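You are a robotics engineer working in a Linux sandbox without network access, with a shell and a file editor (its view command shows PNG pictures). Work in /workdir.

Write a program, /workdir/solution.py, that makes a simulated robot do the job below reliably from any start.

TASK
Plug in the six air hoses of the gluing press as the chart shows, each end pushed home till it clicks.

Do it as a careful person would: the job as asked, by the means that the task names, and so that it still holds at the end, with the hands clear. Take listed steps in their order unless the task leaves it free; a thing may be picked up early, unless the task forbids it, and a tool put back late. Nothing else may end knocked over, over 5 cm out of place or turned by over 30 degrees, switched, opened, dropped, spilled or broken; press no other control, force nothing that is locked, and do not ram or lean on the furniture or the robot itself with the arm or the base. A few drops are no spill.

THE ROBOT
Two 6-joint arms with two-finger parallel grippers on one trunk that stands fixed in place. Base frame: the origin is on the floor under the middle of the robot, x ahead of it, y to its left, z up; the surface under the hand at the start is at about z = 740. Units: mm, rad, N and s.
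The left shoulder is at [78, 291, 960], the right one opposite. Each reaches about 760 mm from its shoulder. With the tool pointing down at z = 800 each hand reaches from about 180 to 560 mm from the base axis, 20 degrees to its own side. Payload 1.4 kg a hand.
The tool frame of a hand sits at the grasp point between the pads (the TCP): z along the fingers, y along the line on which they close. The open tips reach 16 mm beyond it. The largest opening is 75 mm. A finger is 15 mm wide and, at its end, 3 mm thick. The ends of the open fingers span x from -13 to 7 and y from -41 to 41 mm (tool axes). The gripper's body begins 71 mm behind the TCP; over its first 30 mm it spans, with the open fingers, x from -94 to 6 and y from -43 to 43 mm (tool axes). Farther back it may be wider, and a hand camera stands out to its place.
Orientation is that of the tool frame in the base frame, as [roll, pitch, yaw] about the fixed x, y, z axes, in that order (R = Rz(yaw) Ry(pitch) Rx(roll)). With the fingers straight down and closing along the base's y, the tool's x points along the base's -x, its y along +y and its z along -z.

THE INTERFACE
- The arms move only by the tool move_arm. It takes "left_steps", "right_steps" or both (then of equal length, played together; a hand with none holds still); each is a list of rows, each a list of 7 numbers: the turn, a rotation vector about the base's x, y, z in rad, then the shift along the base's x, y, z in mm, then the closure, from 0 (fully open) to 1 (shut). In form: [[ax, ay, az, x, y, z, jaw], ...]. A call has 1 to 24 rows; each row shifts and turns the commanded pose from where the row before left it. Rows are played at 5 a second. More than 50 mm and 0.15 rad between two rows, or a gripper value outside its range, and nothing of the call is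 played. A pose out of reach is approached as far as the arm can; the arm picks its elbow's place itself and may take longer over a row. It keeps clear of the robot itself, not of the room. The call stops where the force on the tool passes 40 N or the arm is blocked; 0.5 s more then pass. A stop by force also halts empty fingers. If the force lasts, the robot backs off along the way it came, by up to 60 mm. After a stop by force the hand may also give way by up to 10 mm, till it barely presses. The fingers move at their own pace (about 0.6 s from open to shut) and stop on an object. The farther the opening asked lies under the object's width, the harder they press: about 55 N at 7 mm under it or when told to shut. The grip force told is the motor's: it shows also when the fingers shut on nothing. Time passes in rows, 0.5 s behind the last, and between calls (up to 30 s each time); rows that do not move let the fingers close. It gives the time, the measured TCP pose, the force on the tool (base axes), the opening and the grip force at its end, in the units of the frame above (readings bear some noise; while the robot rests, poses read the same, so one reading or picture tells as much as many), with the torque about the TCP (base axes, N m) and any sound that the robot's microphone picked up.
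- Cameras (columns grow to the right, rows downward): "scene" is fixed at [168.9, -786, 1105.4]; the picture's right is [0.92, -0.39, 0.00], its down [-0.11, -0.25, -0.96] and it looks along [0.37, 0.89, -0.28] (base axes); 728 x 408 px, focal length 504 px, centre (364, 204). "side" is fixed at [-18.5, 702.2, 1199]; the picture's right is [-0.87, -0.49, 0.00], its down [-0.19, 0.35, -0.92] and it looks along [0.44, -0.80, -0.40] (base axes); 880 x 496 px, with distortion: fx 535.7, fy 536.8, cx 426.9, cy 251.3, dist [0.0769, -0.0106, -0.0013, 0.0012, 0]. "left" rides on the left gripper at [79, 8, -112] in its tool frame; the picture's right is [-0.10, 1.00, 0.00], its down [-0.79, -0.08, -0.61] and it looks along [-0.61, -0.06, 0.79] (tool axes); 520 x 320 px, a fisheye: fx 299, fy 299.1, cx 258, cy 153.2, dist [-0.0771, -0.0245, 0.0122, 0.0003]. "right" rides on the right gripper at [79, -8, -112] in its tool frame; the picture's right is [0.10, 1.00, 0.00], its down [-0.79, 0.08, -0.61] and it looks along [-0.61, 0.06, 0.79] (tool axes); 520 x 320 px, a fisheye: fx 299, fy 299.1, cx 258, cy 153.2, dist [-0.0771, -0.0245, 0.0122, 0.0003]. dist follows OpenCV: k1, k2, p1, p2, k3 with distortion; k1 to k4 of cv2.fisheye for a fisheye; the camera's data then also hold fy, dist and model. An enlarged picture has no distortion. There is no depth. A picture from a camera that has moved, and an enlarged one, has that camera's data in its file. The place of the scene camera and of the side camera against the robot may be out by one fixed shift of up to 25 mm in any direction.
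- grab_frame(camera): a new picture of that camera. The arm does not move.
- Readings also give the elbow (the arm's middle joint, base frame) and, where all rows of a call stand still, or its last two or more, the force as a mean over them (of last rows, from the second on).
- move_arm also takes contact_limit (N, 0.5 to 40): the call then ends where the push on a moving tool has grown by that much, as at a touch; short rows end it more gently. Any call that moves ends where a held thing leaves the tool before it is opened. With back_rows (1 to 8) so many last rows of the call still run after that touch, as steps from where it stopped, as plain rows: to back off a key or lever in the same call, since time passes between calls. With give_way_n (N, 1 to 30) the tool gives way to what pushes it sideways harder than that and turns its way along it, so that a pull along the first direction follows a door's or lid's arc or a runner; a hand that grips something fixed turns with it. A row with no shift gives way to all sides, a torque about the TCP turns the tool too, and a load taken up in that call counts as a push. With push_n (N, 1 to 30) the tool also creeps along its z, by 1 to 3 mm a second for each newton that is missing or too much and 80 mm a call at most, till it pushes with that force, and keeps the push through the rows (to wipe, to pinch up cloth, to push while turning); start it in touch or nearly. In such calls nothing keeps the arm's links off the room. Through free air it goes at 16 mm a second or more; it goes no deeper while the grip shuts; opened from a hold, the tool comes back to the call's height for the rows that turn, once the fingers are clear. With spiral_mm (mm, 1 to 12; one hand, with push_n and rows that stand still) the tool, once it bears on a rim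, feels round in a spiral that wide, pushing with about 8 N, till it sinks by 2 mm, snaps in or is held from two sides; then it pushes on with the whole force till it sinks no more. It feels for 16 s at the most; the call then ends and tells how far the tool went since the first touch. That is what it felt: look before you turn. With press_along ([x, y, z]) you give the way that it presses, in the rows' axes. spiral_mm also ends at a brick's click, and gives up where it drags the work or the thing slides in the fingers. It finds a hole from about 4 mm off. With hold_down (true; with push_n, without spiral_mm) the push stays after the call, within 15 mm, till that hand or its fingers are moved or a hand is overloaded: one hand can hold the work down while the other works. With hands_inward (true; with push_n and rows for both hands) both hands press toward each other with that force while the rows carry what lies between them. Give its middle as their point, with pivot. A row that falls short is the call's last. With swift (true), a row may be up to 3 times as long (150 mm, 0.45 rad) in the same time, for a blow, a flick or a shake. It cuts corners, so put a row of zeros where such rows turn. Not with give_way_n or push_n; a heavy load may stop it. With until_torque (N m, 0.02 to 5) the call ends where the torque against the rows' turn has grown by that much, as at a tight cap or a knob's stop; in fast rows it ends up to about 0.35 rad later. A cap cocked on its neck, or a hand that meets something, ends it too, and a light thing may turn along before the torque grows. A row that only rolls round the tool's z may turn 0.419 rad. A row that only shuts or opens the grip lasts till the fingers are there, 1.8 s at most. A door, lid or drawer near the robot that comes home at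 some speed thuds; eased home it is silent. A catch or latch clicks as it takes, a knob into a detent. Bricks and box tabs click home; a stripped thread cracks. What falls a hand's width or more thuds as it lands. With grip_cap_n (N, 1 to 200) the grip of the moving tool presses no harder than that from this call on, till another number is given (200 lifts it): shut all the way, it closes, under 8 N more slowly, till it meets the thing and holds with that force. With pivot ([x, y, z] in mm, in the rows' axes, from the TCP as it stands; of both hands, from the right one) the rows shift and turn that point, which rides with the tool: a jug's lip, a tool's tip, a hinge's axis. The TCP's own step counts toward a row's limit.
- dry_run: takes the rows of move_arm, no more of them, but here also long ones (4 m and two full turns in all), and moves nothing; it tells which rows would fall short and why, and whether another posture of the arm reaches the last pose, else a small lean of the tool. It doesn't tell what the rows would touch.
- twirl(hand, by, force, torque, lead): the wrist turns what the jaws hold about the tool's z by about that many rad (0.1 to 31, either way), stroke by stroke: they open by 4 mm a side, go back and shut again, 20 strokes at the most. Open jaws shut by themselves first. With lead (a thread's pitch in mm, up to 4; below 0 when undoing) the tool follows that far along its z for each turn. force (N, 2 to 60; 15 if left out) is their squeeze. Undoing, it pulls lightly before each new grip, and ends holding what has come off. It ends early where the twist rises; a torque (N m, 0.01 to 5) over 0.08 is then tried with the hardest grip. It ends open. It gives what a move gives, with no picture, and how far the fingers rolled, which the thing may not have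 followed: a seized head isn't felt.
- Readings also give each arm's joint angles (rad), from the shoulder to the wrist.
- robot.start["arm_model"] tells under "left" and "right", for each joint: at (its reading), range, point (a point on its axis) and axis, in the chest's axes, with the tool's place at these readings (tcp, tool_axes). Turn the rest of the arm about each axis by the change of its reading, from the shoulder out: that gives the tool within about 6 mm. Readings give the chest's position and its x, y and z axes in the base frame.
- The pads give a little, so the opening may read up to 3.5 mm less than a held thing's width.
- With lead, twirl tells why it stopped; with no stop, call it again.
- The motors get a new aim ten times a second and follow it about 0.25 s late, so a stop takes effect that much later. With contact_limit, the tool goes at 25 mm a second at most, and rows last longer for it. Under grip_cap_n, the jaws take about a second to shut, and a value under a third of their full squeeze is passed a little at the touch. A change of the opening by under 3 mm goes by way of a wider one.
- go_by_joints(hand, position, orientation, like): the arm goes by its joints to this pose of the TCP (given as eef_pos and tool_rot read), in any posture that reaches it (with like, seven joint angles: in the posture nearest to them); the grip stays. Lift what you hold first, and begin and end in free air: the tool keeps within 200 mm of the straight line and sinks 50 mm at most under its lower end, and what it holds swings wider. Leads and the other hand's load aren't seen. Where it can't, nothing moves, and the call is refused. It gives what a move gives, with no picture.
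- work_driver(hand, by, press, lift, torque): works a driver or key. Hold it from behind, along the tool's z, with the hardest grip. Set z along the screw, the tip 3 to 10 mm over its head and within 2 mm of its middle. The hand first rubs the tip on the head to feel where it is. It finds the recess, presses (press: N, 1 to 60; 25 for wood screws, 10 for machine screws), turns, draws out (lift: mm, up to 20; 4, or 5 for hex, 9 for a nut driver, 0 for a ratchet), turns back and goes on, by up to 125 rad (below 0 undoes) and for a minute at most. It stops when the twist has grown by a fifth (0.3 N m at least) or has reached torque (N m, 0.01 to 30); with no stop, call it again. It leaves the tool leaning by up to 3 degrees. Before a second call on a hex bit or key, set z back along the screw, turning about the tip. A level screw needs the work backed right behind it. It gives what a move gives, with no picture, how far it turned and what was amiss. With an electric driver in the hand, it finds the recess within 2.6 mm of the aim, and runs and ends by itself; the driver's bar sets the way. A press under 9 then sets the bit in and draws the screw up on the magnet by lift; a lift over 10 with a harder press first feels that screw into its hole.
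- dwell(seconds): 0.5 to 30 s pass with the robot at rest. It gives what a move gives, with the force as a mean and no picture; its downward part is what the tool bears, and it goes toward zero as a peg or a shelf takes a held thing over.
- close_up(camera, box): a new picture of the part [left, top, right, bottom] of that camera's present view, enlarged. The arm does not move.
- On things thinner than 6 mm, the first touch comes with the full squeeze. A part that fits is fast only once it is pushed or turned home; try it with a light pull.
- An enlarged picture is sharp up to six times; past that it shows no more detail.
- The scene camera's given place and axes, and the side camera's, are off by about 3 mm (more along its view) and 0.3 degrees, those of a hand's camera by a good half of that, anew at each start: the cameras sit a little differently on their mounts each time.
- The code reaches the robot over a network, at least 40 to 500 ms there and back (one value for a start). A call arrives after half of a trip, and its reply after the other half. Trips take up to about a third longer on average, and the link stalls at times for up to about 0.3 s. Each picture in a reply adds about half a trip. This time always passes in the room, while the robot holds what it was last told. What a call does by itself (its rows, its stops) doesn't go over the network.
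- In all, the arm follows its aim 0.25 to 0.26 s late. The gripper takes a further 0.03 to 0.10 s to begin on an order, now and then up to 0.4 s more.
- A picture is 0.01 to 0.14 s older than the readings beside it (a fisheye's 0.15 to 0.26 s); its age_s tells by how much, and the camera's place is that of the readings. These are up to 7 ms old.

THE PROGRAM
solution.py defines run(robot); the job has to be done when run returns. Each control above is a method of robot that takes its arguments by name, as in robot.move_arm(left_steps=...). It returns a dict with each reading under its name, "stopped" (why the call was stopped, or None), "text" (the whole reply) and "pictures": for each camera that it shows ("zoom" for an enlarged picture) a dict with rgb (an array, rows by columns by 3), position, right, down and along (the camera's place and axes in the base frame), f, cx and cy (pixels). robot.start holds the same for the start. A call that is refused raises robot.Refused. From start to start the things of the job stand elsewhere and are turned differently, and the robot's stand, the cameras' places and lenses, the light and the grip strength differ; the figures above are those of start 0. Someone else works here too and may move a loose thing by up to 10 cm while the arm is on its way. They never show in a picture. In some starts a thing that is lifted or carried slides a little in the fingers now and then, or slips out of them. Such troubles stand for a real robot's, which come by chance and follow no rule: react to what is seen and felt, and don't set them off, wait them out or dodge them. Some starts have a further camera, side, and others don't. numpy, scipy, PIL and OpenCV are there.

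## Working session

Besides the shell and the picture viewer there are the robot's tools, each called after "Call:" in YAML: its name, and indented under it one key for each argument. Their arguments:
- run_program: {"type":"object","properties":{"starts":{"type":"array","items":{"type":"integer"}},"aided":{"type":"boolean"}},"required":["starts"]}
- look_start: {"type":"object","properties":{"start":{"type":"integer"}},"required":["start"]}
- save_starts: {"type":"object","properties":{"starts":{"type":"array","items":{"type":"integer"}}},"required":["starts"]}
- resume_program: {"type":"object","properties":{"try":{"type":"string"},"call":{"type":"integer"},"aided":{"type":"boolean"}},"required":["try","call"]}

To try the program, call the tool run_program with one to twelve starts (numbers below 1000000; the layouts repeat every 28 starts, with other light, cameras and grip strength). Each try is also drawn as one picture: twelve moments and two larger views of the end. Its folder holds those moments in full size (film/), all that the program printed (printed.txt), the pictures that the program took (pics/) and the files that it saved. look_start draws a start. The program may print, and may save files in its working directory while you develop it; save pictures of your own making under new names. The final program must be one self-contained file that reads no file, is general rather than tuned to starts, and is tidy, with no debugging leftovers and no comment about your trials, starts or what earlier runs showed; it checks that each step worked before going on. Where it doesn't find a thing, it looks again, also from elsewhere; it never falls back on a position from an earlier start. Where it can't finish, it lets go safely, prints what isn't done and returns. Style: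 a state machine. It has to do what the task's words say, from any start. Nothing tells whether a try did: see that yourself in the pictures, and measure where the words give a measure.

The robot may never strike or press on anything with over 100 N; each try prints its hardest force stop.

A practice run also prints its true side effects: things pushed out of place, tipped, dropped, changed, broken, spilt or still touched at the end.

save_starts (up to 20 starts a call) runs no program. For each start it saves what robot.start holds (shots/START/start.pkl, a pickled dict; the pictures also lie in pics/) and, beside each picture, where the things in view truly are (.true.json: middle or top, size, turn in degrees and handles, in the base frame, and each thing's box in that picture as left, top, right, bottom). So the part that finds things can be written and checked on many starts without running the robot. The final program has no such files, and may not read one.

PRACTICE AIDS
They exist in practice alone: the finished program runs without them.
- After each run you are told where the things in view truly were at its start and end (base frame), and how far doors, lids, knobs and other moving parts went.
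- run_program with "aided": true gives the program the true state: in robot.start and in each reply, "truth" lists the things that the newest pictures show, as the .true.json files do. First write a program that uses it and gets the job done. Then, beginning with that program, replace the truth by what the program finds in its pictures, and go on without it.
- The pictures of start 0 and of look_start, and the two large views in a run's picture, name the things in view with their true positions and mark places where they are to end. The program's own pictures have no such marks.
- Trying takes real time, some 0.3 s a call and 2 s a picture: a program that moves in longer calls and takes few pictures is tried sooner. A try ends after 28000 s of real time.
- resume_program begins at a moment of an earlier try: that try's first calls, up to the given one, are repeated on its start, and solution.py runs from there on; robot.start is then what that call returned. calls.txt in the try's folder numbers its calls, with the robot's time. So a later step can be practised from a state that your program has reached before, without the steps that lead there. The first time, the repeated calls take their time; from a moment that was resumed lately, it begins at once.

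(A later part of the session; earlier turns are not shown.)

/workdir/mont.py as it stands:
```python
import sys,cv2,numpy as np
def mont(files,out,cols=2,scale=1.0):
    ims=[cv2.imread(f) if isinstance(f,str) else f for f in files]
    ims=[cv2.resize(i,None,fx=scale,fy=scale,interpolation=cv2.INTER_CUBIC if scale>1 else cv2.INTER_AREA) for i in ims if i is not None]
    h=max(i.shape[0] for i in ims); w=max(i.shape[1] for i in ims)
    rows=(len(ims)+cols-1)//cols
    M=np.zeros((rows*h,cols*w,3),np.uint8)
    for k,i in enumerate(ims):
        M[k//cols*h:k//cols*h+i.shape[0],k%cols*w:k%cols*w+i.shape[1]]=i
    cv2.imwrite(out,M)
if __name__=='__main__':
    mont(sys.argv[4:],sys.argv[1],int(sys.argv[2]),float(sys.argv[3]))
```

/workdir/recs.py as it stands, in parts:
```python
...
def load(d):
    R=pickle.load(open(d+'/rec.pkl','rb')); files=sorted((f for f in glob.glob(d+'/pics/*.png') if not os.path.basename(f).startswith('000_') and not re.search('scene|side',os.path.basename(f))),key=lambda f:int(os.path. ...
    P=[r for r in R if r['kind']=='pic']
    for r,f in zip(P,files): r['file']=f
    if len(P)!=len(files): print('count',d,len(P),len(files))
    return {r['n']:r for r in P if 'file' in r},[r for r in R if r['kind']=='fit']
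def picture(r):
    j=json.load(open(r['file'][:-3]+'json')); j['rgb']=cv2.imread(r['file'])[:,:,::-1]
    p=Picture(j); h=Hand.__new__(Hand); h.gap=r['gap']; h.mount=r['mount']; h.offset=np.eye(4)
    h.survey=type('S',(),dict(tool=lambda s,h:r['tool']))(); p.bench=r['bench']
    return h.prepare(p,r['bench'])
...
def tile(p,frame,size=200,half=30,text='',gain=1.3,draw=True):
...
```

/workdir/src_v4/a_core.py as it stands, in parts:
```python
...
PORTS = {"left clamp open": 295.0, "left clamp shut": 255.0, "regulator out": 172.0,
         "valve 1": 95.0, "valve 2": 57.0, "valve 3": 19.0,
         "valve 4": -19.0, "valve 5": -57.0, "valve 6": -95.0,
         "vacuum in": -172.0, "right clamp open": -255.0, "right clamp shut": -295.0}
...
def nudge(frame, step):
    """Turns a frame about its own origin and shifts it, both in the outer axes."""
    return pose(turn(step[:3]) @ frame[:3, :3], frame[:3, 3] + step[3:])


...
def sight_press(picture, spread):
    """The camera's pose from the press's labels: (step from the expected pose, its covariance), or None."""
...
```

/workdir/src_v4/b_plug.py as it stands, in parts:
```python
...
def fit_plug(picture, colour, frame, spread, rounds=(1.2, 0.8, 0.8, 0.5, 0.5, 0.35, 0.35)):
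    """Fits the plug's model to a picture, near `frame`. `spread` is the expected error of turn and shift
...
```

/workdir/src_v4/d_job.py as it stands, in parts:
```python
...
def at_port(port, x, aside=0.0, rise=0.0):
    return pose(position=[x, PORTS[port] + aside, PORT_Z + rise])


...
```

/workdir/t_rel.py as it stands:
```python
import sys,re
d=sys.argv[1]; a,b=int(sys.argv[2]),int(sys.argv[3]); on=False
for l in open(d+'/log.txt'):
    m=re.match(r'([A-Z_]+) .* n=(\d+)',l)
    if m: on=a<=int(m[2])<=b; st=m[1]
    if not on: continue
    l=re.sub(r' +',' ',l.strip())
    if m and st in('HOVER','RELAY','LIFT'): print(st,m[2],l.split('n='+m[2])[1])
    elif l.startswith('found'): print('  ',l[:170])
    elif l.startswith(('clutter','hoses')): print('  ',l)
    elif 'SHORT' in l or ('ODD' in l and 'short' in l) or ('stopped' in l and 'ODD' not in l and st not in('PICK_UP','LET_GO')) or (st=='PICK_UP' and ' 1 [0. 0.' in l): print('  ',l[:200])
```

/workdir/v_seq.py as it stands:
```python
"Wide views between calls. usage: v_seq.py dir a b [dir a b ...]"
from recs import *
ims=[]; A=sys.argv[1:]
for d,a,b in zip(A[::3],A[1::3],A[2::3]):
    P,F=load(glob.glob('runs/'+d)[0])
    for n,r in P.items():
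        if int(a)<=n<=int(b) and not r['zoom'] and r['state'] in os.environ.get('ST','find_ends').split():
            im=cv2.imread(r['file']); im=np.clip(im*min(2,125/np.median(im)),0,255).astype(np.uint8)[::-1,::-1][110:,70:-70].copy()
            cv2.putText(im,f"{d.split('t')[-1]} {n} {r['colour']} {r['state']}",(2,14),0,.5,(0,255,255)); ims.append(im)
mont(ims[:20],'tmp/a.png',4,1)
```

View /workdir/tmp/a.png

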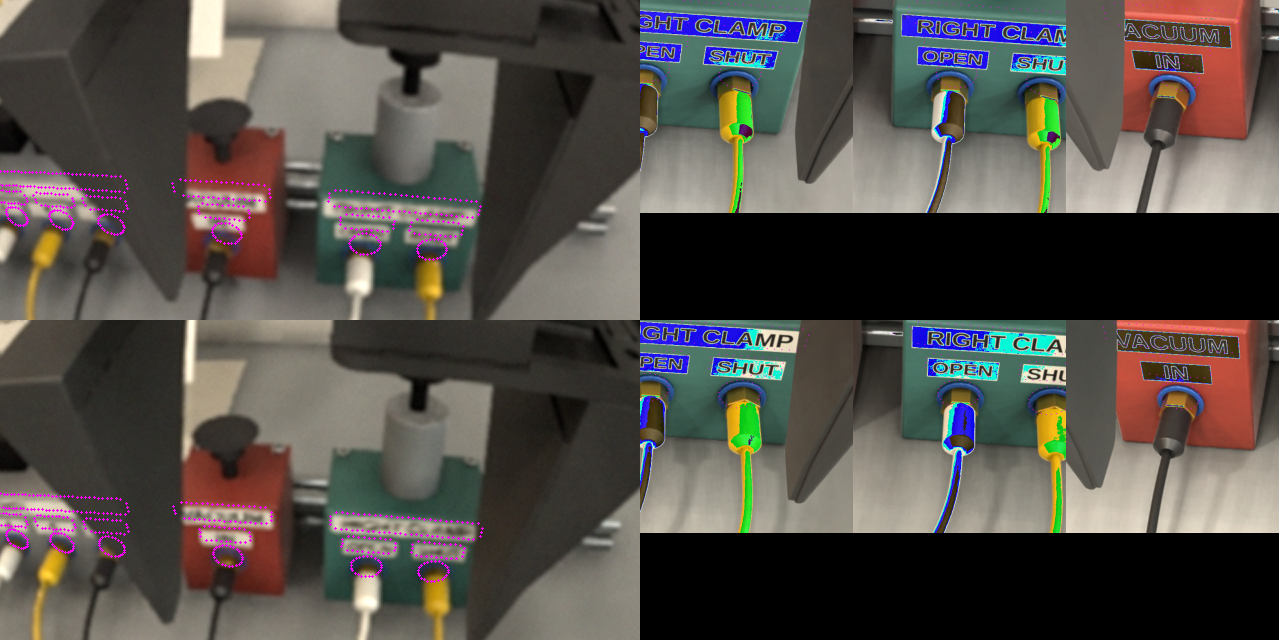

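```bash
cd /workdir && cat > t_insp2.py <<'E'
from recs import *
from multiprocessing import Pool
def job(d):
    P,F=load(d); T=[]; seen=set()
    for f in F:
        n=f['n']
        if f['state']=='inspect' and P[n]['zoom'] and n not in seen:
            seen.add(n); p=picture(P[n]); port=min(PORTS,key=lambda k:abs(PORTS[k]-f['prior'][1,3]))
            s=sight_press(p,np.diag([.02,.02,.02,3,3,3])**2)
            if s: p.frame=nudge(p.frame,s[0])
            fit=max((fit_plug(p,f['colour'],at_port(port,x),[.25,.01,.01,2,.7,.5]) for x in(-2,-8)),key=lambda f:f.score)
            T.append((f['colour'],d[-3:],n,round(fit.frame[1,3]-PORTS[port],1),fit.frame[0,3],bool(s),np.array(fit[1:])))
    return T
T=sum(Pool(6).map(job,sys.argv[1:]),[])
print(len(T),'x',np.percentile([t[4] for t in T],[0,2,10,50,90,100]).round(2))
for t in T:
    if t[4]<-2.5 or not t[5]: print(*t[:4],round(t[4],1),t[5],(t[6]*100).round())
E
nproc; time python3 t_insp2.py runs/017_start* runs/016_start*
python3 - <<'E'
import pickle,glob,collections
C=collections.Counter()
for d in glob.glob('/workdir/runs/01[67]*'):
    for r in pickle.load(open(d+'/rec.pkl','rb')):
        if r['kind']=='pic' and not r['zoom']: C[r['state'],r['tool'][0,3]<-190,r['sighted']]+=1
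for k in sorted(C): print(k,C[k],end='; ')
E
```

```text
2
372 x [-5.1 -3.2 -2.4 -1.3 -1.  -0.7]
yellow 115 567 -0.5 -2.5 True [187.  80.  77.  56.   3.]
white 115 568 -0.1 -5.0 True [48.  0.  0. 25.  0.]
white 115 658 -0.1 -5.1 True [46.  0.  0. 24.  0.]
white 115 806 -1.4 -5.1 True [45.  0.  0. 24.  0.]
black 116 467 -0.3 -2.7 True [160.  61.  70.  50.   7.]
black 116 572 -0.2 -2.6 True [161.  66.  70.  50.  11.]
yellow 116 574 -0.2 -3.6 True [187.  90.  79.  54.   2.]
black 116 635 -0.3 -2.6 True [161.  70.  71.  49.  14.]
white 121 618 0.1 -2.6 True [179.  50.  62.  62.   1.]
green 122 482 -0.0 -2.6 True [173.  84.  66.  50.   2.]
yellow 124 643 0.3 -5.1 True [47.  0.  0. 24.  0.]
black 124 648 -0.4 -2.6 True [163.  69.  59.  52.  11.]
yellow 125 730 -0.5 -4.9 True [47.  0.  0. 24.  0.]
white 125 731 -0.5 -3.4 True [186.  66.  78.  59.   4.]
blue 125 742 0.3 -2.8 True [170.  77.  66.  54.  18.]
white 125 792 -0.6 -3.7 True [183.  68.  81.  57.   5.]
blue 125 803 0.2 -2.7 True [170.  77.  68.  54.  17.]
blue 125 854 0.3 -2.7 True [170.  77.  67.  53.  17.]
yellow 106 501 -0.1 -2.6 True [192.  87.  62.  59.   2.]
green 107 670 0.2 -2.7 True [167.  80.  77.  47.   2.]
red 107 671 0.1 -2.6 True [177.  81.  85.  50.   2.]
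black t84 613 -0.1 -2.6 True [169.  67.  65.  54.   6.]
yellow t86 740 0.3 -2.5 True [189.  82.  66.  58.   2.]
blue t86 755 -0.0 -2.5 True [171.  75.  72.  53.  15.]
red t98 643 0.1 -2.9 True [180.  79.  78.  52.   5.]
('find_ends', np.False_, False) 2; ('find_ends', np.False_, True) 284; ('find_ends', np.True_, False) 36; ('find_ends', np.True_, True) 301; ('get_bearings', np.True_, True) 96; ('hover', np.False_, False) 1; ('hover', np.False_, True) 379; ('hover', np.True_, False) 29; ('hover', np.True_, True) 79; ('inspect', np.False_, False) 2; ('inspect', np.False_, True) 122; ('line_up', np.False_, True) 316; ('plan_fishing', np.True_, False) 5; ('plan_fishing', np.True_, True) 3; ('plan_lift', np.True_, False) 36; ('plan_lift', np.True_, True) 38; ('plan_relay', np.False_, True) 11; ('plan_relay', np.True_, False) 1; ('plan_relay', np.True_, True) 106; ('take_anew', np.False_, True) 1; ('take_anew', np.True_, False) 7; ('take_anew', np.True_, True) 2; 
real	1m33.367s
user	3m1.689s
sys	0m3.041s
```

```bash
cd /workdir && python3 - <<'E'
from recs import *
ims=[]
for d,n in (('017_start116',574),('017_start116',465),('017_start125',731),('017_start125',792),('017_start125',742),('016_start98',643),('017_start116',467),('017_start122',482)):
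    P,F=load('runs/'+d); f=next(f for f in F if f['n']==n); p=picture(P[n]); port=min(PORTS,key=lambda k:abs(PORTS[k]-f['prior'][1,3]))
    s=sight_press(p,np.diag([.02,.02,.02,3,3,3])**2); p.frame=nudge(p.frame,s[0])
    fits=[fit_plug(p,f['colour'],at_port(port,x),[.25,.01,.01,2,.7,.5]) for x in(-2,-8)]; fit=max(fits,key=lambda f:f.score)
    print(d,n,[(round(fit_plug(p,f['colour'],at_port(port,x),[.25,.01,.01,.1,.5,.3]).score,2)) for x in (-1,-2,-3,-4,-5,-6)])
    im=tile(p,fit.frame,320,24,'',min(2,125/np.median(p.rgb)))[::-1,::-1].copy(); cv2.putText(im,f"{d[-3:]} {n} {fit.frame[0,3]:.1f}",(2,14),0,.5,(0,255,255)); ims.append(im)
mont(ims,'tmp/a.png',4,1)
E
```

```text
017_start116 574 [np.float64(1.74), np.float64(1.81), np.float64(1.84), np.float64(1.86), np.float64(1.86), np.float64(1.62)]
017_start116 465 [np.float64(1.96), np.float64(1.93), np.float64(1.81), np.float64(1.58), np.float64(1.47), np.float64(1.39)]
017_start125 731 [np.float64(1.6), np.float64(1.78), np.float64(1.85), np.float64(1.84), np.float64(1.76), np.float64(1.5)]
017_start125 792 [np.float64(1.52), np.float64(1.73), np.float64(1.81), np.float64(1.82), np.float64(1.78), np.float64(1.65)]
017_start125 742 [np.float64(1.67), np.float64(1.68), np.float64(1.7), np.float64(1.65), np.float64(1.45), np.float64(1.19)]
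016_start98 643 [np.float64(1.71), np.float64(1.78), np.float64(1.81), np.float64(1.76), np.float64(1.57), np.float64(1.28)]
017_start116 467 [np.float64(1.5), np.float64(1.58), np.float64(1.6), np.float64(1.54), np.float64(1.37), np.float64(1.05)]
017_start122 482 [np.float64(1.64), np.float64(1.7), np.float64(1.72), np.float64(1.67), np.float64(1.52), np.float64(1.2)]
```

View /workdir/tmp/a.png

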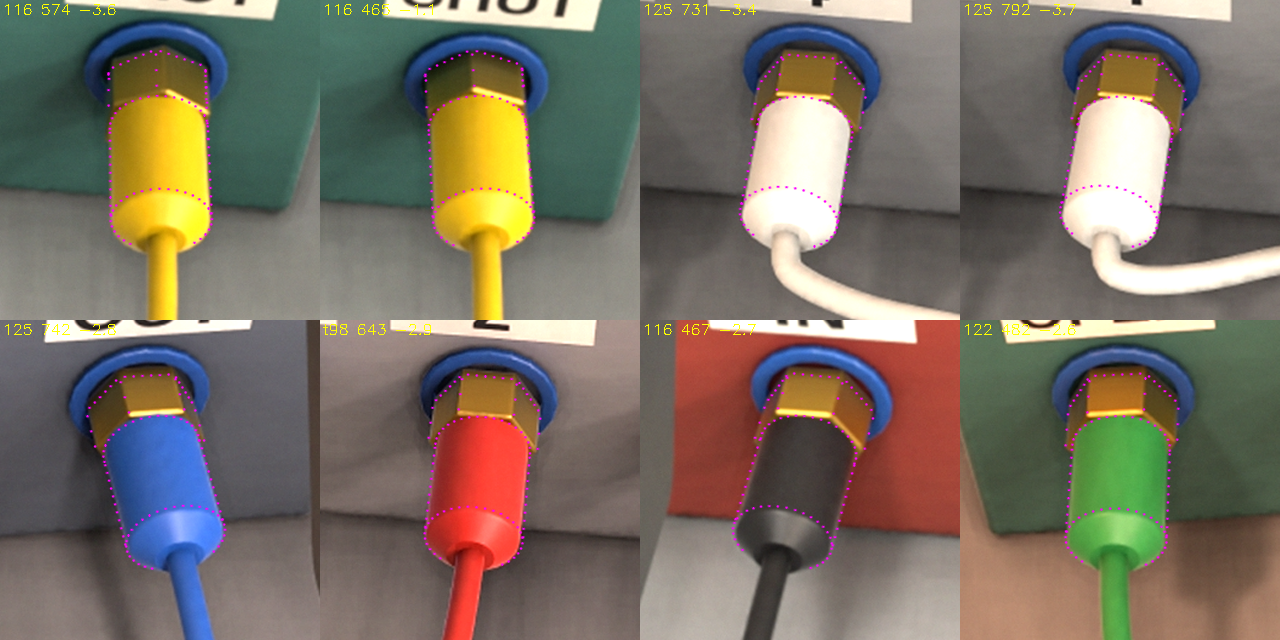

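```bash
cd /workdir && awk '/^FIND_ENDS.*n=392/,/^INSPECT/' runs/017_start115/log.txt | grep -v '^  fit\|^  look\|^CHOOSE\|^PLAN\|^FIND\|gap 7[45]\|hoses' | sed 's/  */ /g' | cut -c1-150 | head -130
```

```text
 found 395 yellow (-124.0 27.0 7.0 h30 p0) (-150.7 -17.4 7.0 h52 p0) (-224.2 -126.4 7.0 h-128 p0) (-170.9 3.1 7.0 h19 p0) 
 clutter [0, 0]
 clutter [0, 0]
HOVER right clamp shut yellow try 2 t=638 n=400 sleeve -18 lean 40 flip 0 right (-149.8 -17.0 7.0 h51 p0) carry
 401 641s r 13 [ 12.4 -26.5 50.4 79.6 348.9 -159.9] at [-173.3 -45.3 67.6] F [-0.3 -0.5 1.9] gap 36.0 
PICK_UP right clamp shut yellow try 2 t=642 n=404 
 405 644s r 3 [ 0.5 -0.1 0.2 6.7 9.8 -35.4] at [-165.4 -38.5 33.1] F [0.8 0.3 0.8] gap 23.8 
 406 647s r 12 [ 0. 0. 0. 0. 0. -24.] at [-164.9 -37.7 15.9] F [-1. -0.4 3.3] gap 23.8 stopped in row 11 (right hand): the force on the tool change 
 407 648s r 1 [0. 0. 0. 0. 0. 0.] at [-164.6 -37.5 16.2] F [-0.5 -0.7 1.2] gap 14.3 
 408 650s r 6 [ 0.1 0. -0. -18.8 -23. 35.3] at [-183.3 -60.1 50.3] F [-0.2 0.1 -2.4] gap 14.3 
CARRY right clamp shut yellow try 2 t=650 n=408 
 409 657s r 14 [ -1. 0.2 -51.2 113.4 -230.9 -1.7] at [-154.4 -120.9 141.5] F [ 0.1 -0.3 -0.7] gap 0.1 thud stopped in row 6 (right hand): the held thi
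LET_GO right clamp shut yellow try 2 t=657 n=409 
 410 658s r 1 [0. 0. 0. 0. 0. 0.] at [-154.4 -121. 141.5] F [-0.4 -0.7 0.3] gap 15.0 
 411 659s r 3 [ 0. 0. -0. -9.9 -7.9 65.5] at [-164.2 -128.9 205.7] F [-0.9 -0.5 -2.1] gap 15.0 
 found 414 yellow (-128.9 -54.6 7.0 h49 p0) (-123.7 27.9 7.0 h40 p0) (-182.6 -114.3 7.0 h-147 p0) (-223.0 -160.6 7.0 h-117 p0) 
 clutter [53, 66]
 clutter [0, 0]
HOVER valve 5 yellow try 3 t=663 n=418 sleeve -18 lean 40 flip 0 right (-123.4 28.0 7.0 h40 p0) carry
 419 671s r 9 [ 12.8 -31.8 39. 68.5 44. -124.3] at [-150.5 6.8 68.6] F [0.3 0.2 1.9] gap 35.7 
PICK_UP valve 5 yellow try 3 t=672 n=422 
 423 674s r 3 [ 0.8 -0.9 -0.9 8.1 7.6 -35.6] at [-144.3 13.1 30.9] F [-0.6 -1.3 1.8] gap 24.2 
 424 677s r 10 [ 0. 0. 0. 0. 0. -20.] at [-143.7 13. 16.5] F [-1.9 -1.7 4.1] gap 24.2 stopped in row 10 (right hand): the force on the tool change 
 425 678s r 1 [0. 0. 0. 0. 0. 0.] at [-143.2 13.2 16.9] F [-1. -0.6 -0.4] gap 14.5 
 426 680s r 6 [ -0. -0. 0. -23.3 -18.6 35.3] at [-169. -6. 50.5] F [ 0.4 0.4 -2.2] gap 14.4 
CARRY valve 5 yellow try 3 t=680 n=426 
 427 686s r 8 [ -1.4 -0.2 -39.3 97.9 -51. -0.7] at [-69.7 -57.3 52.6] F [ 1.1 -0.7 0.9] gap 14.4 
LINE_UP valve 5 yellow try 3 t=686 n=427 
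 428 687s r 1 [ 0. -0. 0.1 15.3 0.3 -9.8] at [-55.1 -57.7 42.4] F [-1.8 -1.9 1.6] gap 14.4 
PUSH valve 5 yellow try 3 t=688 n=431 
 432 690s r 2 [ 0.1 -0. 0.5 4.5 -1.7 1.1] at [-49.4 -57.9 42.1] F [-1.7 -1.7 0.2] gap 14.4 
 433 691s r 2 [ 0.1 0.1 0. 4.5 -0.6 0.4] at [-44.4 -58.4 43.9] F [-2.1 -1.4 -0.2] gap 14.4 
 434 692s r 2 [ 0. 0.2 0.1 4.5 -0.4 -0.6] at [-40.2 -58.1 43.8] F [-0.4 -0.6 -1.2] gap 14.4 
 435 693s r 2 [-0.2 0.3 -0.2 4.5 -0.9 -0.9] at [-37. -59.3 41.9] F [-2.5 -0.2 1.2] gap 14.4 
 436 694s r 2 [ 0.1 -0.5 -0.1 4.4 0.2 0.7] at [-34.9 -59.6 41.6] F [-3. -0.2 2.3] gap 14.4 
 437 695s r 2 [ 0.2 -0.7 -0.1 4.4 0.5 1. ] at [-33.4 -60.1 40.9] F [-4.4 0.1 3.1] gap 14.4 
 438 696s r 2 [ 0.2 -0.5 -0.3 4.4 0.9 1.6] at [-31.3 -59.7 41.3] F [-4.4 -0.2 4.7] gap 14.4 
 439 697s r 2 [ 0.4 -0.6 -0.1 4.4 0.6 1.2] at [-29.7 -59.9 41.3] F [-6.3 0.8 6.3] gap 14.4 
 440 698s r 2 [ 0.2 -0.7 -0.2 4.4 0.8 1.2] at [-29.1 -60.2 41.1] F [-11.6 -2.4 7.1] gap 14.4 
 441 699s r 2 [ 0.5 -0.9 -0.2 4.4 1.1 1.4] at [-28. -59.9 41.1] F [-13.3 -1.7 8. ] gap 14.4 
 442 700s r 2 [ 0.5 -0.9 -0.2 4.4 0.7 1.4] at [-24.5 -60.1 40.6] F [-11.2 -2.1 6.9] gap 14.4 snap 
 443 701s r 4 [ -1.8 4.5 1.2 -18.3 -3.9 -9.6] at [-25.4 -59.4 40.6] F [-2.9 0.3 5.1] gap 14.4 
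 444 702s r 1 [0. 0. 0. 0. 0. 0.] at [-24.4 -59.1 40.4] F [ 0.6 -0.4 -0.1] gap 23.6 
 445 703s r 3 [ -0. -0. -0. -12.6 0.1 65.5] at [-36.2 -59.4 103.8] F [-0.1 0.3 -1.3] gap 23.6 
 found 448 yellow (-126.2 -52.6 7.0 h52 p0) (-16.3 -58.7 7.0 h-176 p0) (-100.0 -61.8 7.0 h-171 p0) (-77.3 -63.5 7.0 h176 p0) 
 clutter [78, 80]
HOVER right clamp shut yellow try 4 t=714 n=455 hose -51 lean -10 flip 0 right (-119.5 -57.5 7.0 h45 p0) relay
 456 717s r 9 [ -4.4 15.9 44.8 63.6 -39. -116.6] at [-153.4 -90.6 72.5] F [-0.3 0. 0.9] gap 36.1 
PICK_UP right clamp shut yellow try 4 t=718 n=458 
 459 720s r 3 [ 0.1 -0.6 0.4 -10.2 -1.2 -41.4] at [-161.5 -92.1 30.6] F [ 0.3 -0.7 0.3] gap 16.1 
 460 723s r 11 [ 0. 0. 0. 0. 0. -22.] at [-160.8 -91.8 19.6] F [-0.7 -0.5 1.6] gap 16.1 stopped in row 9 (right hand): the force on the tool changed 
 461 724s r 1 [0. 0. 0. 0. 0. 0.] at [-161.3 -91.3 19.5] F [2.3 2. 2.6] gap 2.7 
 462 726s r 7 [ 0.1 0. -0. -38.1 -37.6 35.3] at [-166.7 -109.4 44.1] F [ 6.9 3.2 -0.6] gap 2.7 SHORT
RELAY right clamp shut yellow try 4 t=726 n=462 (-160.0 -32.0 7.0 h-0 p0)
 463 732s r 10 [ -3.5 9.2 -45.6 -69.4 77.5 24.3] at [-183. -58.5 79.3] F [ 0.9 -0.4 -1.5] gap 2.8 stopped in row 8 (right hand): the force on the tool
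LET_GO right clamp shut yellow try 4 t=732 n=463 
 464 733s r 4 [ -3.9 10.3 0. 1.5 0.6 -38.1] at [-183.2 -57.4 40.7] F [1. 0.4 1. ] gap 2.8 
 465 736s r 12 [ 0. 0. 0. 0. 0. -24.] at [-181. -56.2 19.8] F [ 0.4 -0.7 1.7] gap 2.5 stopped in row 12 (right hand): the force on the tool change 
 466 738s r 1 [0. 0. 0. 0. 0. 0.] at [-180.6 -54.8 19.8] F [2.1 1. 1.6] gap 14.3 
 467 739s r 3 [ 0. 0. -0. 3.5 0.8 69.8] at [-177.2 -54.1 86.8] F [ 1.8 0. -0.6] gap 14.3 
 found 470 yellow (-105.7 -51.4 7.0 h-10 p0) (-137.2 -56.5 7.0 h10 p0) (-24.0 -56.4 7.0 h-11 p0) 
 clutter [104, 71]
HOVER right clamp shut yellow try 5 t=748 n=476 nut -2 lean 40 flip 0 right (-105.6 -51.1 7.0 h-15 p0) relay
 477 751s r 7 [ -5.2 -34.2 -12.7 78.3 5.5 -122.5] at [-122.9 -47.3 70. ] F [ 0.2 -0.1 1.2] gap 36.0 
PICK_UP right clamp shut yellow try 5 t=752 n=480 
 481 755s r 4 [ 4.7 13.6 -4.2 5.1 0.8 -35.4] at [-117.4 -46.3 32.1] F [-2.8 -1.6 0.6] gap 25.7 
 482 758s r 11 [ 0. 0. 0. 0. 0. -22.] at [-116.1 -46.2 17.7] F [ 0. -0.5 1.2] gap 25.7 stopped in row 11 (right hand): the force on the tool change 
 483 759s r 1 [0. 0. 0. 0. 0. 0.] at [-116.3 -45.4 17.6] F [-1.2 -1.4 0.5] gap 14.3 
 484 760s r 4 [ -0.1 -0. -0. -13.1 4.3 35.2] at [-125.6 -37.6 50.8] F [ 2.6 0.6 -1.9] gap 14.3 
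RELAY right clamp shut yellow try 5 t=760 n=484 (-88.0 -5.0 7.0 h-0 p0)
 485 764s r 6 [ -2.9 -13.1 18.5 -20.7 32.2 -10.2] at [-152.4 -10.3 45.5] F [ 1. -0.2 -0.8] gap 14.3 
 486 767s r 2 [ 1.7 -0.4 1.2 54. 5.7 -18.6] at [-102.6 -1.8 23.3] F [-3.7 -0.5 1.2] gap 14.3 
LET_GO right clamp shut yellow try 5 t=767 n=486 
 487 768s r 4 [ 0. 0. 0. 0. 0. -8.] at [-100.6 -1.7 18.7] F [-2. -0.7 4.1] gap 14.3 
 488 774s r 1 [0. 0. 0. 0. 0. 0.] at [-100.4 -2.2 17.1] F [-1.4 1.2 2. ] gap 23.3 
 489 775s r 3 [ -0. -0. -0. -12.4 -0.2 65.8] at [-111.5 -2.3 80.6] F [-0.3 0.4 -0.2] gap 23.3 
 found 492 yellow (-82.3 -4.6 7.0 h18 p0) (-162.2 21.8 7.0 h-23 p0) (-174.3 28.8 7.0 h-4 p0) 
 clutter [85, 49]
HOVER right clamp shut yellow try 6 t=778 n=495 sleeve -18 lean 40 flip 0 right (-81.8 -4.3 7.0 h16 p0) carry
 496 784s r 8 [ 5.8 -33.2 16.3 67.5 -13.5 -126.6] at [-116.9 -13.6 68.9] F [-0.6 -1.9 1.8] gap 35.9 
PICK_UP right clamp shut yellow try 6 t=785 n=499 
 500 788s r 3 [ -0.4 -0.6 -1.7 11.9 4.7 -35.7] at [-105. -10. 31.] F [-0.5 -0.9 1.8] gap 23.4 
 501 790s r 10 [ 0. 0. 0. 0. 0. -20.] at [-103.2 -10.2 16.2] F [-1.3 0.2 2.2] gap 23.4 stopped in row 10 (right hand): the force on the tool change 
 502 792s r 1 [0. 0. 0. 0. 0. 0.] at [-103.3 -9.6 16.6] F [1.7 1.6 0.7] gap 14.4 
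 503 793s r 6 [ -0.1 -0. -0. -28.9 -7.3 35.3] at [-128.3 -19.7 51.6] F [ 1.1 -0.5 -1.8] gap 14.4 
CARRY right clamp shut yellow try 6 t=793 n=503 
 504 796s r 14 [ 1.8 2. -13.9 58.4 -270.4 -1.7] at [-110. -27.9 107.4] F [ 6.4 0.3 -5.5] gap 14.4 stopped in row 2 (right hand): the force on the tool
LET_GO right clamp shut yellow try 6 t=796 n=504 
 505 798s r 5 [ 1.3 5.8 -0.3 0.1 -0.5 -70.5] at [-119. -27.3 33. ] F [0.4 0. 0.9] gap 14.3 
 506 800s r 9 [ 0. 0. 0. 0. 0. -18.] at [-117.1 -24.9 16.5] F [-0.3 -0.9 2. ] gap 14.3 
 507 801s r 1 [0. 0. 0. 0. 0. 0.] at [-116.6 -24.8 16.5] F [-0.5 0.2 0.7] gap 23.4 
 508 803s r 3 [ -0. -0. -0. -11.9 -2.6 66. ] at [-130.8 -27.9 79.2] F [ 1.5 1. -1.9] gap 23.4 
 found 511 yellow (-95.3 -18.7 7.0 h32 p0) (-143.0 -43.9 7.0 h9 p0) (-64.8 -59.4 7.0 h-168 p0) 
 clutter [75, 66]
HOVER right clamp shut yellow try 7 t=806 n=514 sleeve -18 lean 40 flip 0 right (-94.6 -18.4 7.0 h31 p0) carry
 515 812s r 9 [ 10.4 -32.5 30.5 51.3 -12.7 -126.9] at [-124.6 -36.3 66.5] F [-0.5 0.3 0.6] gap 35.5 
PICK_UP right clamp shut yellow try 7 t=813 n=518 
 519 815s r 3 [ 0. -0.6 -6.6 5. 4.7 -34.2] at [-120.6 -31.7 32.4] F [-1.6 -0.5 1.6] gap 23.5 
 520 818s r 11 [ 0. 0. 0. 0. 0. -22.] at [-117.7 -30.5 16.3] F [ 0.6 -0.3 2.5] gap 23.5 stopped in row 11 (right hand): the force on the tool change 
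 521 819s r 1 [0. 0. 0. 0. 0. 0.] at [-116.9 -31.3 16.1] F [-0.8 -0.7 -0.2] gap 14.5 
 522 821s r 6 [ -0. -0. -0. -27.3 -11.9 35.3] at [-143.8 -45.1 50. ] F [ 1.8 1.3 -1.5] gap 14.5 
CARRY right clamp shut yellow try 7 t=821 n=522 
 523 840s r 14 [ 1.1 1. -24.1 74.8 -245.5 -0.7] at [ -71.2 -278.1 49.2] F [0.7 4.5 2.1] gap 14.5 
LINE_UP right clamp shut yellow try 7 t=840 n=523 
 524 841s r 1 [ -5.1 -0.8 -2.4 19.5 -17. -7.4] at [ -54.4 -282.9 39.4] F [-2.2 8.8 1.1] gap 14.5 
PUSH right clamp shut yellow try 7 t=842 n=527 
 528 843s r 2 [ -3.7 -0.2 -2.1 4.2 -17.8 2. ] at [ -47.8 -282.4 42.9] F [ 0.5 14.2 0.2] gap 14.6 
 529 844s r 2 [-1.7 0.2 -0.9 4.4 -7.9 0.2] at [ -44.4 -283.6 41.4] F [-1. 14.5 1.2] gap 14.6 
 530 845s r 2 [-1.5 0. -0.9 4.4 -7.2 1. ] at [ -38.9 -286.3 41.5] F [-0.8 15.7 0.5] gap 14.6 
 531 846s r 2 [-2.1 -0.3 -1.5 4.3 -9.4 1.5] at [ -37.7 -288.2 39.9] F [-4.5 18.9 2.5] gap 14.6 
 532 847s r 2 [-1.9 -0.8 -1.3 4.3 -7.7 2.9] at [ -37.4 -289.5 38.1] F [-9. 19.5 5.2] gap 14.6 
 533 849s r 4 [ 8.5 2.1 5.6 -4.9 37.4 -10.6] at [ -38. -282.3 37.9] F [-4.8 12.2 4.2] gap 14.5 SHORT
 534 850s r 3 [ 0. -0. -0. -21.9 0.1 0.1] at [ -55. -283.4 38.1] F [ 2.9 11.8 -2. ] gap 14.5 
LINE_UP right clamp shut yellow try 7 t=850 n=534 
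 535 851s r 1 [ -2.9 -0.6 -1.8 3.2 -11.7 4.2] at [ -51.2 -286.1 40.1] F [-0.6 12.6 -1.1] gap 14.6 
PUSH right clamp shut yellow try 7 t=852 n=538 
 539 853s r 2 [-1.9 -0.2 -1.1 4.3 -9.5 2.2] at [ -47.3 -332.6 46. ] F [-0.8 0.3 0. ] gap 14.5 pop SHORT
 540 854s r 3 [ 0. -0. 0. -21.9 0.2 0.2] at [ -70.5 -332.3 44.8] F [ 1.8 0.3 -1.2] gap 14.5 
LINE_UP right clamp shut yellow try 7 t=854 n=540 
 541 855s r 2 [ 9.2 -0. 5.4 19.2 37.3 -3.7] at [ -50.4 -299.5 43.8] F [-1.5 0.2 1.5] gap 14.5 
PUSH right clamp shut yellow try 7 t=856 n=544 
 545 858s r 2 [ 1.7 0.5 1. 4.5 8.6 -1.8] at [ -44.5 -299.1 42.1] F [-1.7 -0.4 -0.4] gap 14.5 
 546 859s r 2 [ 0.3 -0. 0.1 4.5 0.8 -0.3] at [ -39.9 -298.2 42.8] F [-2.1 -0.7 0.3] gap 14.5 
 547 860s r 2 [ 0.1 -0. 0.1 4.5 0.4 -0.7] at [ -37.5 -297.3 40. ] F [-1. 0. 0.9] gap 14.5 
 548 861s r 2 [ 0. -0.4 0.1 4.5 -0.2 1.4] at [ -35.6 -297. 40.9] F [-3.6 0.9 1.5] gap 14.5 
 549 862s r 2 [-0.1 -0.4 -0. 4.5 -0.5 0.6] at [ -33.7 -298.4 40.6] F [-5.9 -0.5 4. ] gap 14.5 
 550 863s r 2 [-0.1 -0.5 0.1 4.5 0.7 0.9] at [ -30.7 -298.1 40.8] F [-6.5 0.2 2.4] gap 14.5 
 551 864s r 2 [-0.1 -0.7 -0. 4.5 0.4 0.6] at [ -29.8 -296.8 40.6] F [-10.3 0.3 6.9] gap 14.5 
 552 865s r 2 [-0. -0.8 -0.2 4.5 -0.6 0.8] at [ -28.3 -297.8 40. ] F [-11.5 1.1 12.2] gap 14.5 
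 553 866s r 2 [-0. -0.6 -0.1 4.5 0.2 1.3] at [ -24.4 -297.5 40.3] F [-10.8 0.6 9.2] gap 14.5 snap 
```

```bash
cd /workdir && ST="find_ends line_up inspect" python3 v_seq.py 017_start115 390 570
```

```text
(no output)
```

View /workdir/tmp/a.png

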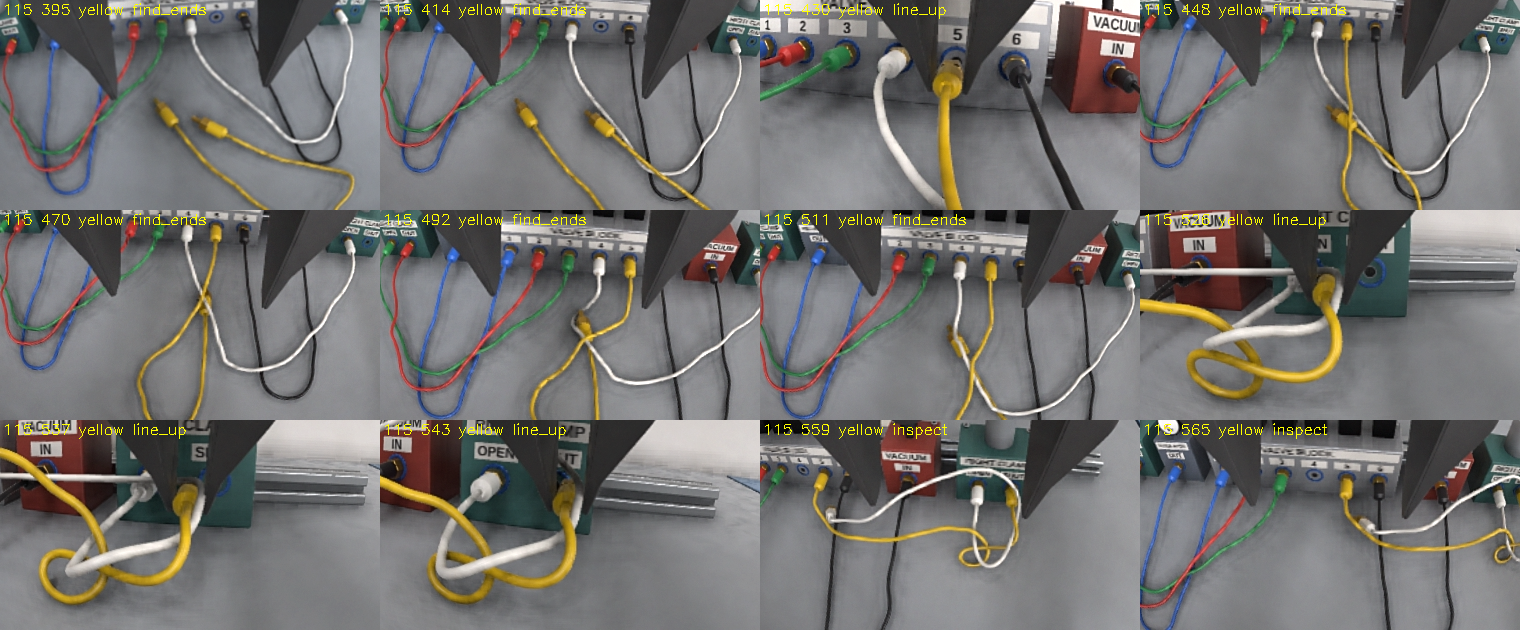

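```bash
cd /workdir && ST="find_ends hover take_anew line_up" python3 v_seq.py 017_start125 530 720 && cp tmp/a.png tmp/b.png; awk '/^FIND_ENDS.*n=571/,/^CHOOSE_HOSE.*n=616/' runs/017_start125/log.txt | grep -v '^  fit\|^  look\|^CHOOSE\|^PLAN\|^FIND\|gap 7[45]\|hoses' | sed 's/  */ /g' | cut -c1-130 | head -50;  python3 t_rel.py runs/017_start124 500 860 | grep -v 'yellow *$' | cut -c1-120; ST="find_ends hover" python3 v_seq.py 017_start124 465 525 017_start124 735 850
```

```text
 found 574 yellow (-33.8 -35.6 7.0 h33 p0) (-78.9 -58.2 7.0 h-168 p0) (-113.8 -58.5 7.0 h7 p0) 
 clutter [57, 12]
HOVER right clamp shut yellow try 3 t=1118 n=580 nut -2 lean 40 flip 0 right (-32.8 -35.2 7.0 h33 p0) relay
 581 1122s r 9 [ 9.9 -32.7 31.8 150.2 -11.4 -114.4] at [-49.7 -43.1 71.9] F [0.1 0.3 0.8] gap 36.2 
PICK_UP right clamp shut yellow try 3 t=1123 n=584 
 585 1127s r 3 [ -0.7 -0.7 0.3 8.3 2.6 -38. ] at [-40.9 -39.1 34.7] F [-5.7 -4. 8.4] gap 26.0 
 586 1128s r 1 [-0.7 0.1 -0.5 -1.3 -2.3 -2.6] at [-41.3 -39.1 34.4] F [-3.7 -1.4 9.1] gap 26.0 
 587 1129s r 1 [-0.6 0.2 -0.5 -0.8 -2.2 -2.3] at [-40.9 -39.7 33.7] F [-4.2 -0.3 9.5] gap 26.0 
 588 1131s r 12 [ 0. 0. 0. 0. 0. -24.] at [-40.6 -37.3 33.8] F [-4.6 -2. 6.4] gap 25.9 stopped in row 4 (right hand): the force on
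 589 1132s r 1 [0. 0. 0. 0. 0. 0.] at [-45. -32.5 34. ] F [-5.6 -1.3 6.8] gap 2.1 
 590 1134s r 1 [0. 0. 0. 0. 0. 0.] at [-43.2 -35.7 34.1] F [-4.2 -2. 6.6] gap 14.8 
 591 1135s r 3 [ -0. 0. 0. -10. -7.7 65.9] at [-51.7 -46.1 95.1] F [-0.8 0.8 -1. ] gap 14.7 
 found 594 yellow 
 found 597 yellow (-30.3 -34.7 7.0 h33 p0) (-50.1 -50.6 7.0 h17 p0) (-82.0 -63.2 7.0 h-5 p0) (-108.5 -58.2 7.0 h5 p0) 
 clutter [62, 42]
HOVER right clamp shut yellow try 4 t=1154 n=604 hose -44 lean 20 flip 0 right (-23.0 -47.6 7.0 h15 p0) relay
 605 1158s r 7 [ 1.2 -13.9 14.2 126.4 -27.2 -113.7] at [-72.3 -60.4 73.6] F [-2.3 -0.9 -0.1] gap 36.0 
PICK_UP right clamp shut yellow try 4 t=1159 n=607 
 608 1162s r 4 [ 0.4 -0.5 -21.7 1. 10.5 -40.1] at [-71.9 -52.2 33. ] F [-0.8 0.5 1.2] gap 16.1 
 609 1165s r 11 [ 0. 0. 0. 0. 0. -22.] at [-72.2 -52.5 24.8] F [1.6 1.4 3.9] gap 16.1 stopped in row 8 (right hand): the force on 
 610 1166s r 1 [0. 0. 0. 0. 0. 0.] at [-72.7 -53.4 24.5] F [ 2. -1.4 2.4] gap 1.1 
 611 1168s r 7 [ 0.1 -0.1 0. -53.2 7.3 35.7] at [-81. -45.5 55.6] F [ 24.6 -1.6 -27.6] gap 1.1 SHORT
RELAY right clamp shut yellow try 4 t=1168 n=611 (-88.0 -14.0 7.0 h-0 p0)
 612 1175s r 5 [ -1. 9.9 10.3 -90.6 31.8 8.4] at [-216.1 -13.9 69.1] F [0.7 1.1 1.1] gap 1.1 pop SHORT
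LET_GO right clamp shut yellow try 4 t=1175 n=612 
 613 1177s r 4 [ 2.1 -9.7 0. 7.5 -0.4 -23.6] at [-209.3 -13.2 43. ] F [ 0.5 -1.5 -0.3] gap 1.1 
 614 1180s r 10 [ 0. 0. 0. 0. 0. -20.] at [-207.8 -14.1 24.5] F [0.3 0.3 1.2] gap 1.0 
 615 1181s r 1 [0. 0. 0. 0. 0. 0.] at [-208.2 -14.8 22.9] F [0.1 0. 0.1] gap 15.1 
 616 1183s r 3 [ 0. -0. 0. -6.6 -0.3 69.6] at [-215.1 -16.6 89.1] F [-0.4 0.1 -1.5] gap 15.1 
   found 508 yellow (-177.1 -200.1 7.0 h-4 p0)
   found 512 yellow (-57.0 -258.1 7.0 h-124 p0)
   found 516 yellow (-177.7 -200.3 7.0 h-3 p0)
   found 520 yellow (-148.8 -211.2 7.0 h-44 p0) (-182.2 -198.9 7.0 h-1 p0) (-206.4 -223.2 7.0 h-87 p0)
   found 529 yellow (-75.7 -248.2 7.0 h-33 p0) (-111.3 -229.2 7.0 h-40 p0) (-116.5 -222.3 7.0 h148 p0) (-52.0 -298.4 7.0
   found 537 yellow (-12.6 -236.5 7.0 h-79 p0)
   found 542 yellow (-133.4 -216.3 7.0 h-32 p0) (-76.9 -245.0 7.0 h-35 p0) (-125.8 -215.6 7.0 h153 p0) (-181.5 -252.6 7.
   found 550 yellow (-15.9 -214.4 7.0 h142 p0) (-10.7 -230.5 7.0 h18 p0)
   clutter [57, 81]
   hoses 550 yellow 11
   found 559 yellow (-76.0 -245.3 7.0 h-31 p0) (-88.8 -239.7 7.0 h-38 p0) (-116.8 -220.2 7.0 h-29 p0)
   found 565 yellow (-68.8 -249.5 7.0 h-26 p0) (-52.7 -297.7 7.0 h-19 p0) (-120.4 -219.5 7.0 h-29 p0) (-118.6 -279.0 7.0
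   found 572 yellow (-140.5 -204.0 7.0 h158 p0) (-196.3 -204.6 7.0 h-177 p0) (-32.0 -289.8 7.0 h3 p0) (-76.4 -237.8 7.0 
   found 579 yellow (-58.7 -258.6 7.0 h12 p0) (-67.8 -261.9 7.0 h-141 p0)
   found 584 yellow (-120.8 -219.3 7.0 h156 p0) (-74.5 -245.7 7.0 h-34 p0) (-118.5 -278.3 7.0 h-6 p0) (-179.4 -201.4 7.0
   found 591 yellow (-145.7 -205.1 7.0 h-25 p0) (-40.4 -288.8 7.0 h2 p0)
   found 596 yellow (-72.9 -259.1 7.0 h-38 p0) (-189.7 -197.9 7.0 h160 p0) (-176.5 -200.5 7.0 h-6 p0) (-191.4 -245.5 7.0
   found 603 yellow (-201.7 -204.1 7.0 h86 p0) (-60.4 -272.4 7.0 h-120 p0)
   found 608 yellow (-203.4 -207.5 7.0 h96 p0)
   found 613 yellow (-10.3 -213.7 7.0 h77 p0)
   found 617 yellow (-14.0 -235.3 7.0 h-79 p0)
   found 624 yellow (-11.5 -238.3 7.0 h-71 p0)
   found 653 yellow (-82.4 -243.2 7.0 h-35 p0)
   found 657 yellow (-86.2 -243.0 7.0 h-39 p0) (-92.2 -288.0 7.0 h-34 p0)
   found 662 yellow (-132.9 -206.6 7.0 h-19 p0) (-132.5 -207.0 7.0 h157 p0) (-25.8 -289.9 7.0 h3 p0) (-65.6 -286.3 7.0 h
   found 669 yellow (-66.9 -262.1 7.0 h-139 p0) (-185.1 -258.2 7.0 h164 p0)
   found 674 yellow (-109.1 -223.6 7.0 h148 p0) (-127.3 -214.0 7.0 h153 p0) (-189.3 -245.7 7.0 h151 p0)
   found 680 yellow (-142.3 -206.5 7.0 h-25 p0)
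   found 684 yellow (-77.9 -256.3 7.0 h162 p0) (-97.2 -243.0 7.0 h-42 p0) (-70.6 -260.8 7.0 h-37 p0) (-177.5 -200.0 7.0 
   found 694 yellow (-146.2 -214.8 7.0 h-47 p0) (-202.5 -204.3 7.0 h91 p0)
   found 700 yellow (-16.2 -235.7 7.0 h-69 p0)
   found 704 yellow (-11.0 -238.8 7.0 h-71 p0)
   found 711 yellow (-10.6 -218.2 7.0 h85 p0)
   hoses 716 yellow 13
   hoses 719 yellow 30
   hoses 722 yellow 10
HOVER 725  hose -100 lean -10 flip 0 right (-129.8 -132.3 7.0 h45 p0) relay
   hoses 728 yellow 39
   731 1185s r 1 [0. 0. 0. 0. 0. 0.] at [-200.2 -201.6 19.3] F [-0.6 -0.2 2.2] gap 2.2
RELAY 732  (-88.0 -194.0 7.0 h-0 p0)
   found 740 yellow (-26.2 -224.5 7.0 h-127 p0) (-37.5 -298.5 7.0 h-17 p0) (-59.0 -257.7 7.0 h8 p0) (-79.1 -257.7 7.0 h-
   clutter [0, 96]
   hoses 740 yellow 30
   found 750 yellow (-52.8 -254.0 7.0 h23 p0) (-52.6 -297.4 7.0 h-20 p0) (-88.3 -258.1 7.0 h-22 p0)
   found 756 yellow (-58.1 -258.4 7.0 h-7 p0) (-113.2 -241.3 7.0 h-26 p0) (-83.6 -255.5 7.0 h-39 p0) (-98.2 -251.0 7.0 h
   found 763 yellow (-175.0 -194.4 7.0 h6 p0) (-151.9 -195.5 7.0 h-29 p0) (-146.7 -205.5 7.0 h159 p0) (-43.1 -287.9 7.0 
   found 770 yellow (-25.8 -227.5 7.0 h-123 p0) (-87.9 -270.0 7.0 h162 p0) (-35.8 -242.0 7.0 h49 p0)
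   clutter [135, 37]
   hoses 770 yellow 34
HOVER 776  hose -87 lean 40 flip 0 right (12.2 -216.8 7.0 h45 p0) relay
   hoses 779 yellow 89
   found 782 yellow (-26.5 -224.5 7.0 h-128 p0) (-53.1 -254.2 7.0 h22 p0) (-110.7 -274.2 7.0 h154 p0) (-58.2 -296.9 7.0 
   clutter [0, 84]
   hoses 782 yellow 28
   found 793 yellow (-70.1 -293.8 7.0 h-27 p0) (-104.8 -248.5 7.0 h-26 p0)
   found 798 yellow (-25.8 -224.6 7.0 h-127 p0) (-51.2 -253.9 7.0 h23 p0) (-63.3 -294.9 7.0 h-23 p0) (-76.9 -258.5 7.0 h
   clutter [1, 95]
   hoses 798 yellow 32
   found 809 yellow (-53.4 -297.1 7.0 h-21 p0) (-85.5 -255.9 7.0 h-40 p0) (-100.7 -250.7 7.0 h-25 p0)
   found 815 yellow (-25.1 -223.9 7.0 h-126 p0) (-161.9 -203.0 7.0 h-27 p0) (-115.6 -239.6 7.0 h-27 p0) (-99.7 -249.9 7.
   clutter [0, 87]
   hoses 815 yellow 35
HOVER 822  hose -74 lean 40 flip 0 right (13.6 -224.5 7.0 h30 p0) relay
   hoses 825 yellow 26
   828 1312s r 1 [0. 0. 0. 0. 0. 0.] at [ -63.5 -268.9 16.8] F [-1.7 -0.9 1. ] gap 0.1
   829 1313s r 1 [0. 0. 0. 0. 0. 0.] at [ -63.7 -268.5 16.8] F [ 0.2 -1.3 0.7] gap 15.1
   found 833 yellow (-11.9 -188.6 7.0 h41 p0) (-68.5 -243.7 7.0 h25 p0) (-94.6 -286.8 7.0 h-37 p0)
   clutter [2, 192]
   hoses 833 yellow 19
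HOVER 839  hose -43 lean 40 flip 0 right (-15.3 -185.3 7.0 h52 p0) relay
   hoses 842 yellow 15
   845 1336s r 1 [0. 0. 0. 0. 0. 0.] at [ -50.3 -215.8 17.7] F [-1.4 -1.4 1.3] gap 2.6
RELAY 846  (-88.0 -194.0 7.0 h-0 p0)
   found 854 yellow (-68.7 -211.5 7.0 h36 p0) (-131.8 -276.0 7.0 h-32 p0) (-145.2 -269.4 7.0 h-49 p0) (-136.0 -278.1 7.0
   clutter [24, 0]
HOVER 858  sleeve -18 lean 40 flip 0 right (-68.2 -211.2 7.0 h36 p0) carry
```

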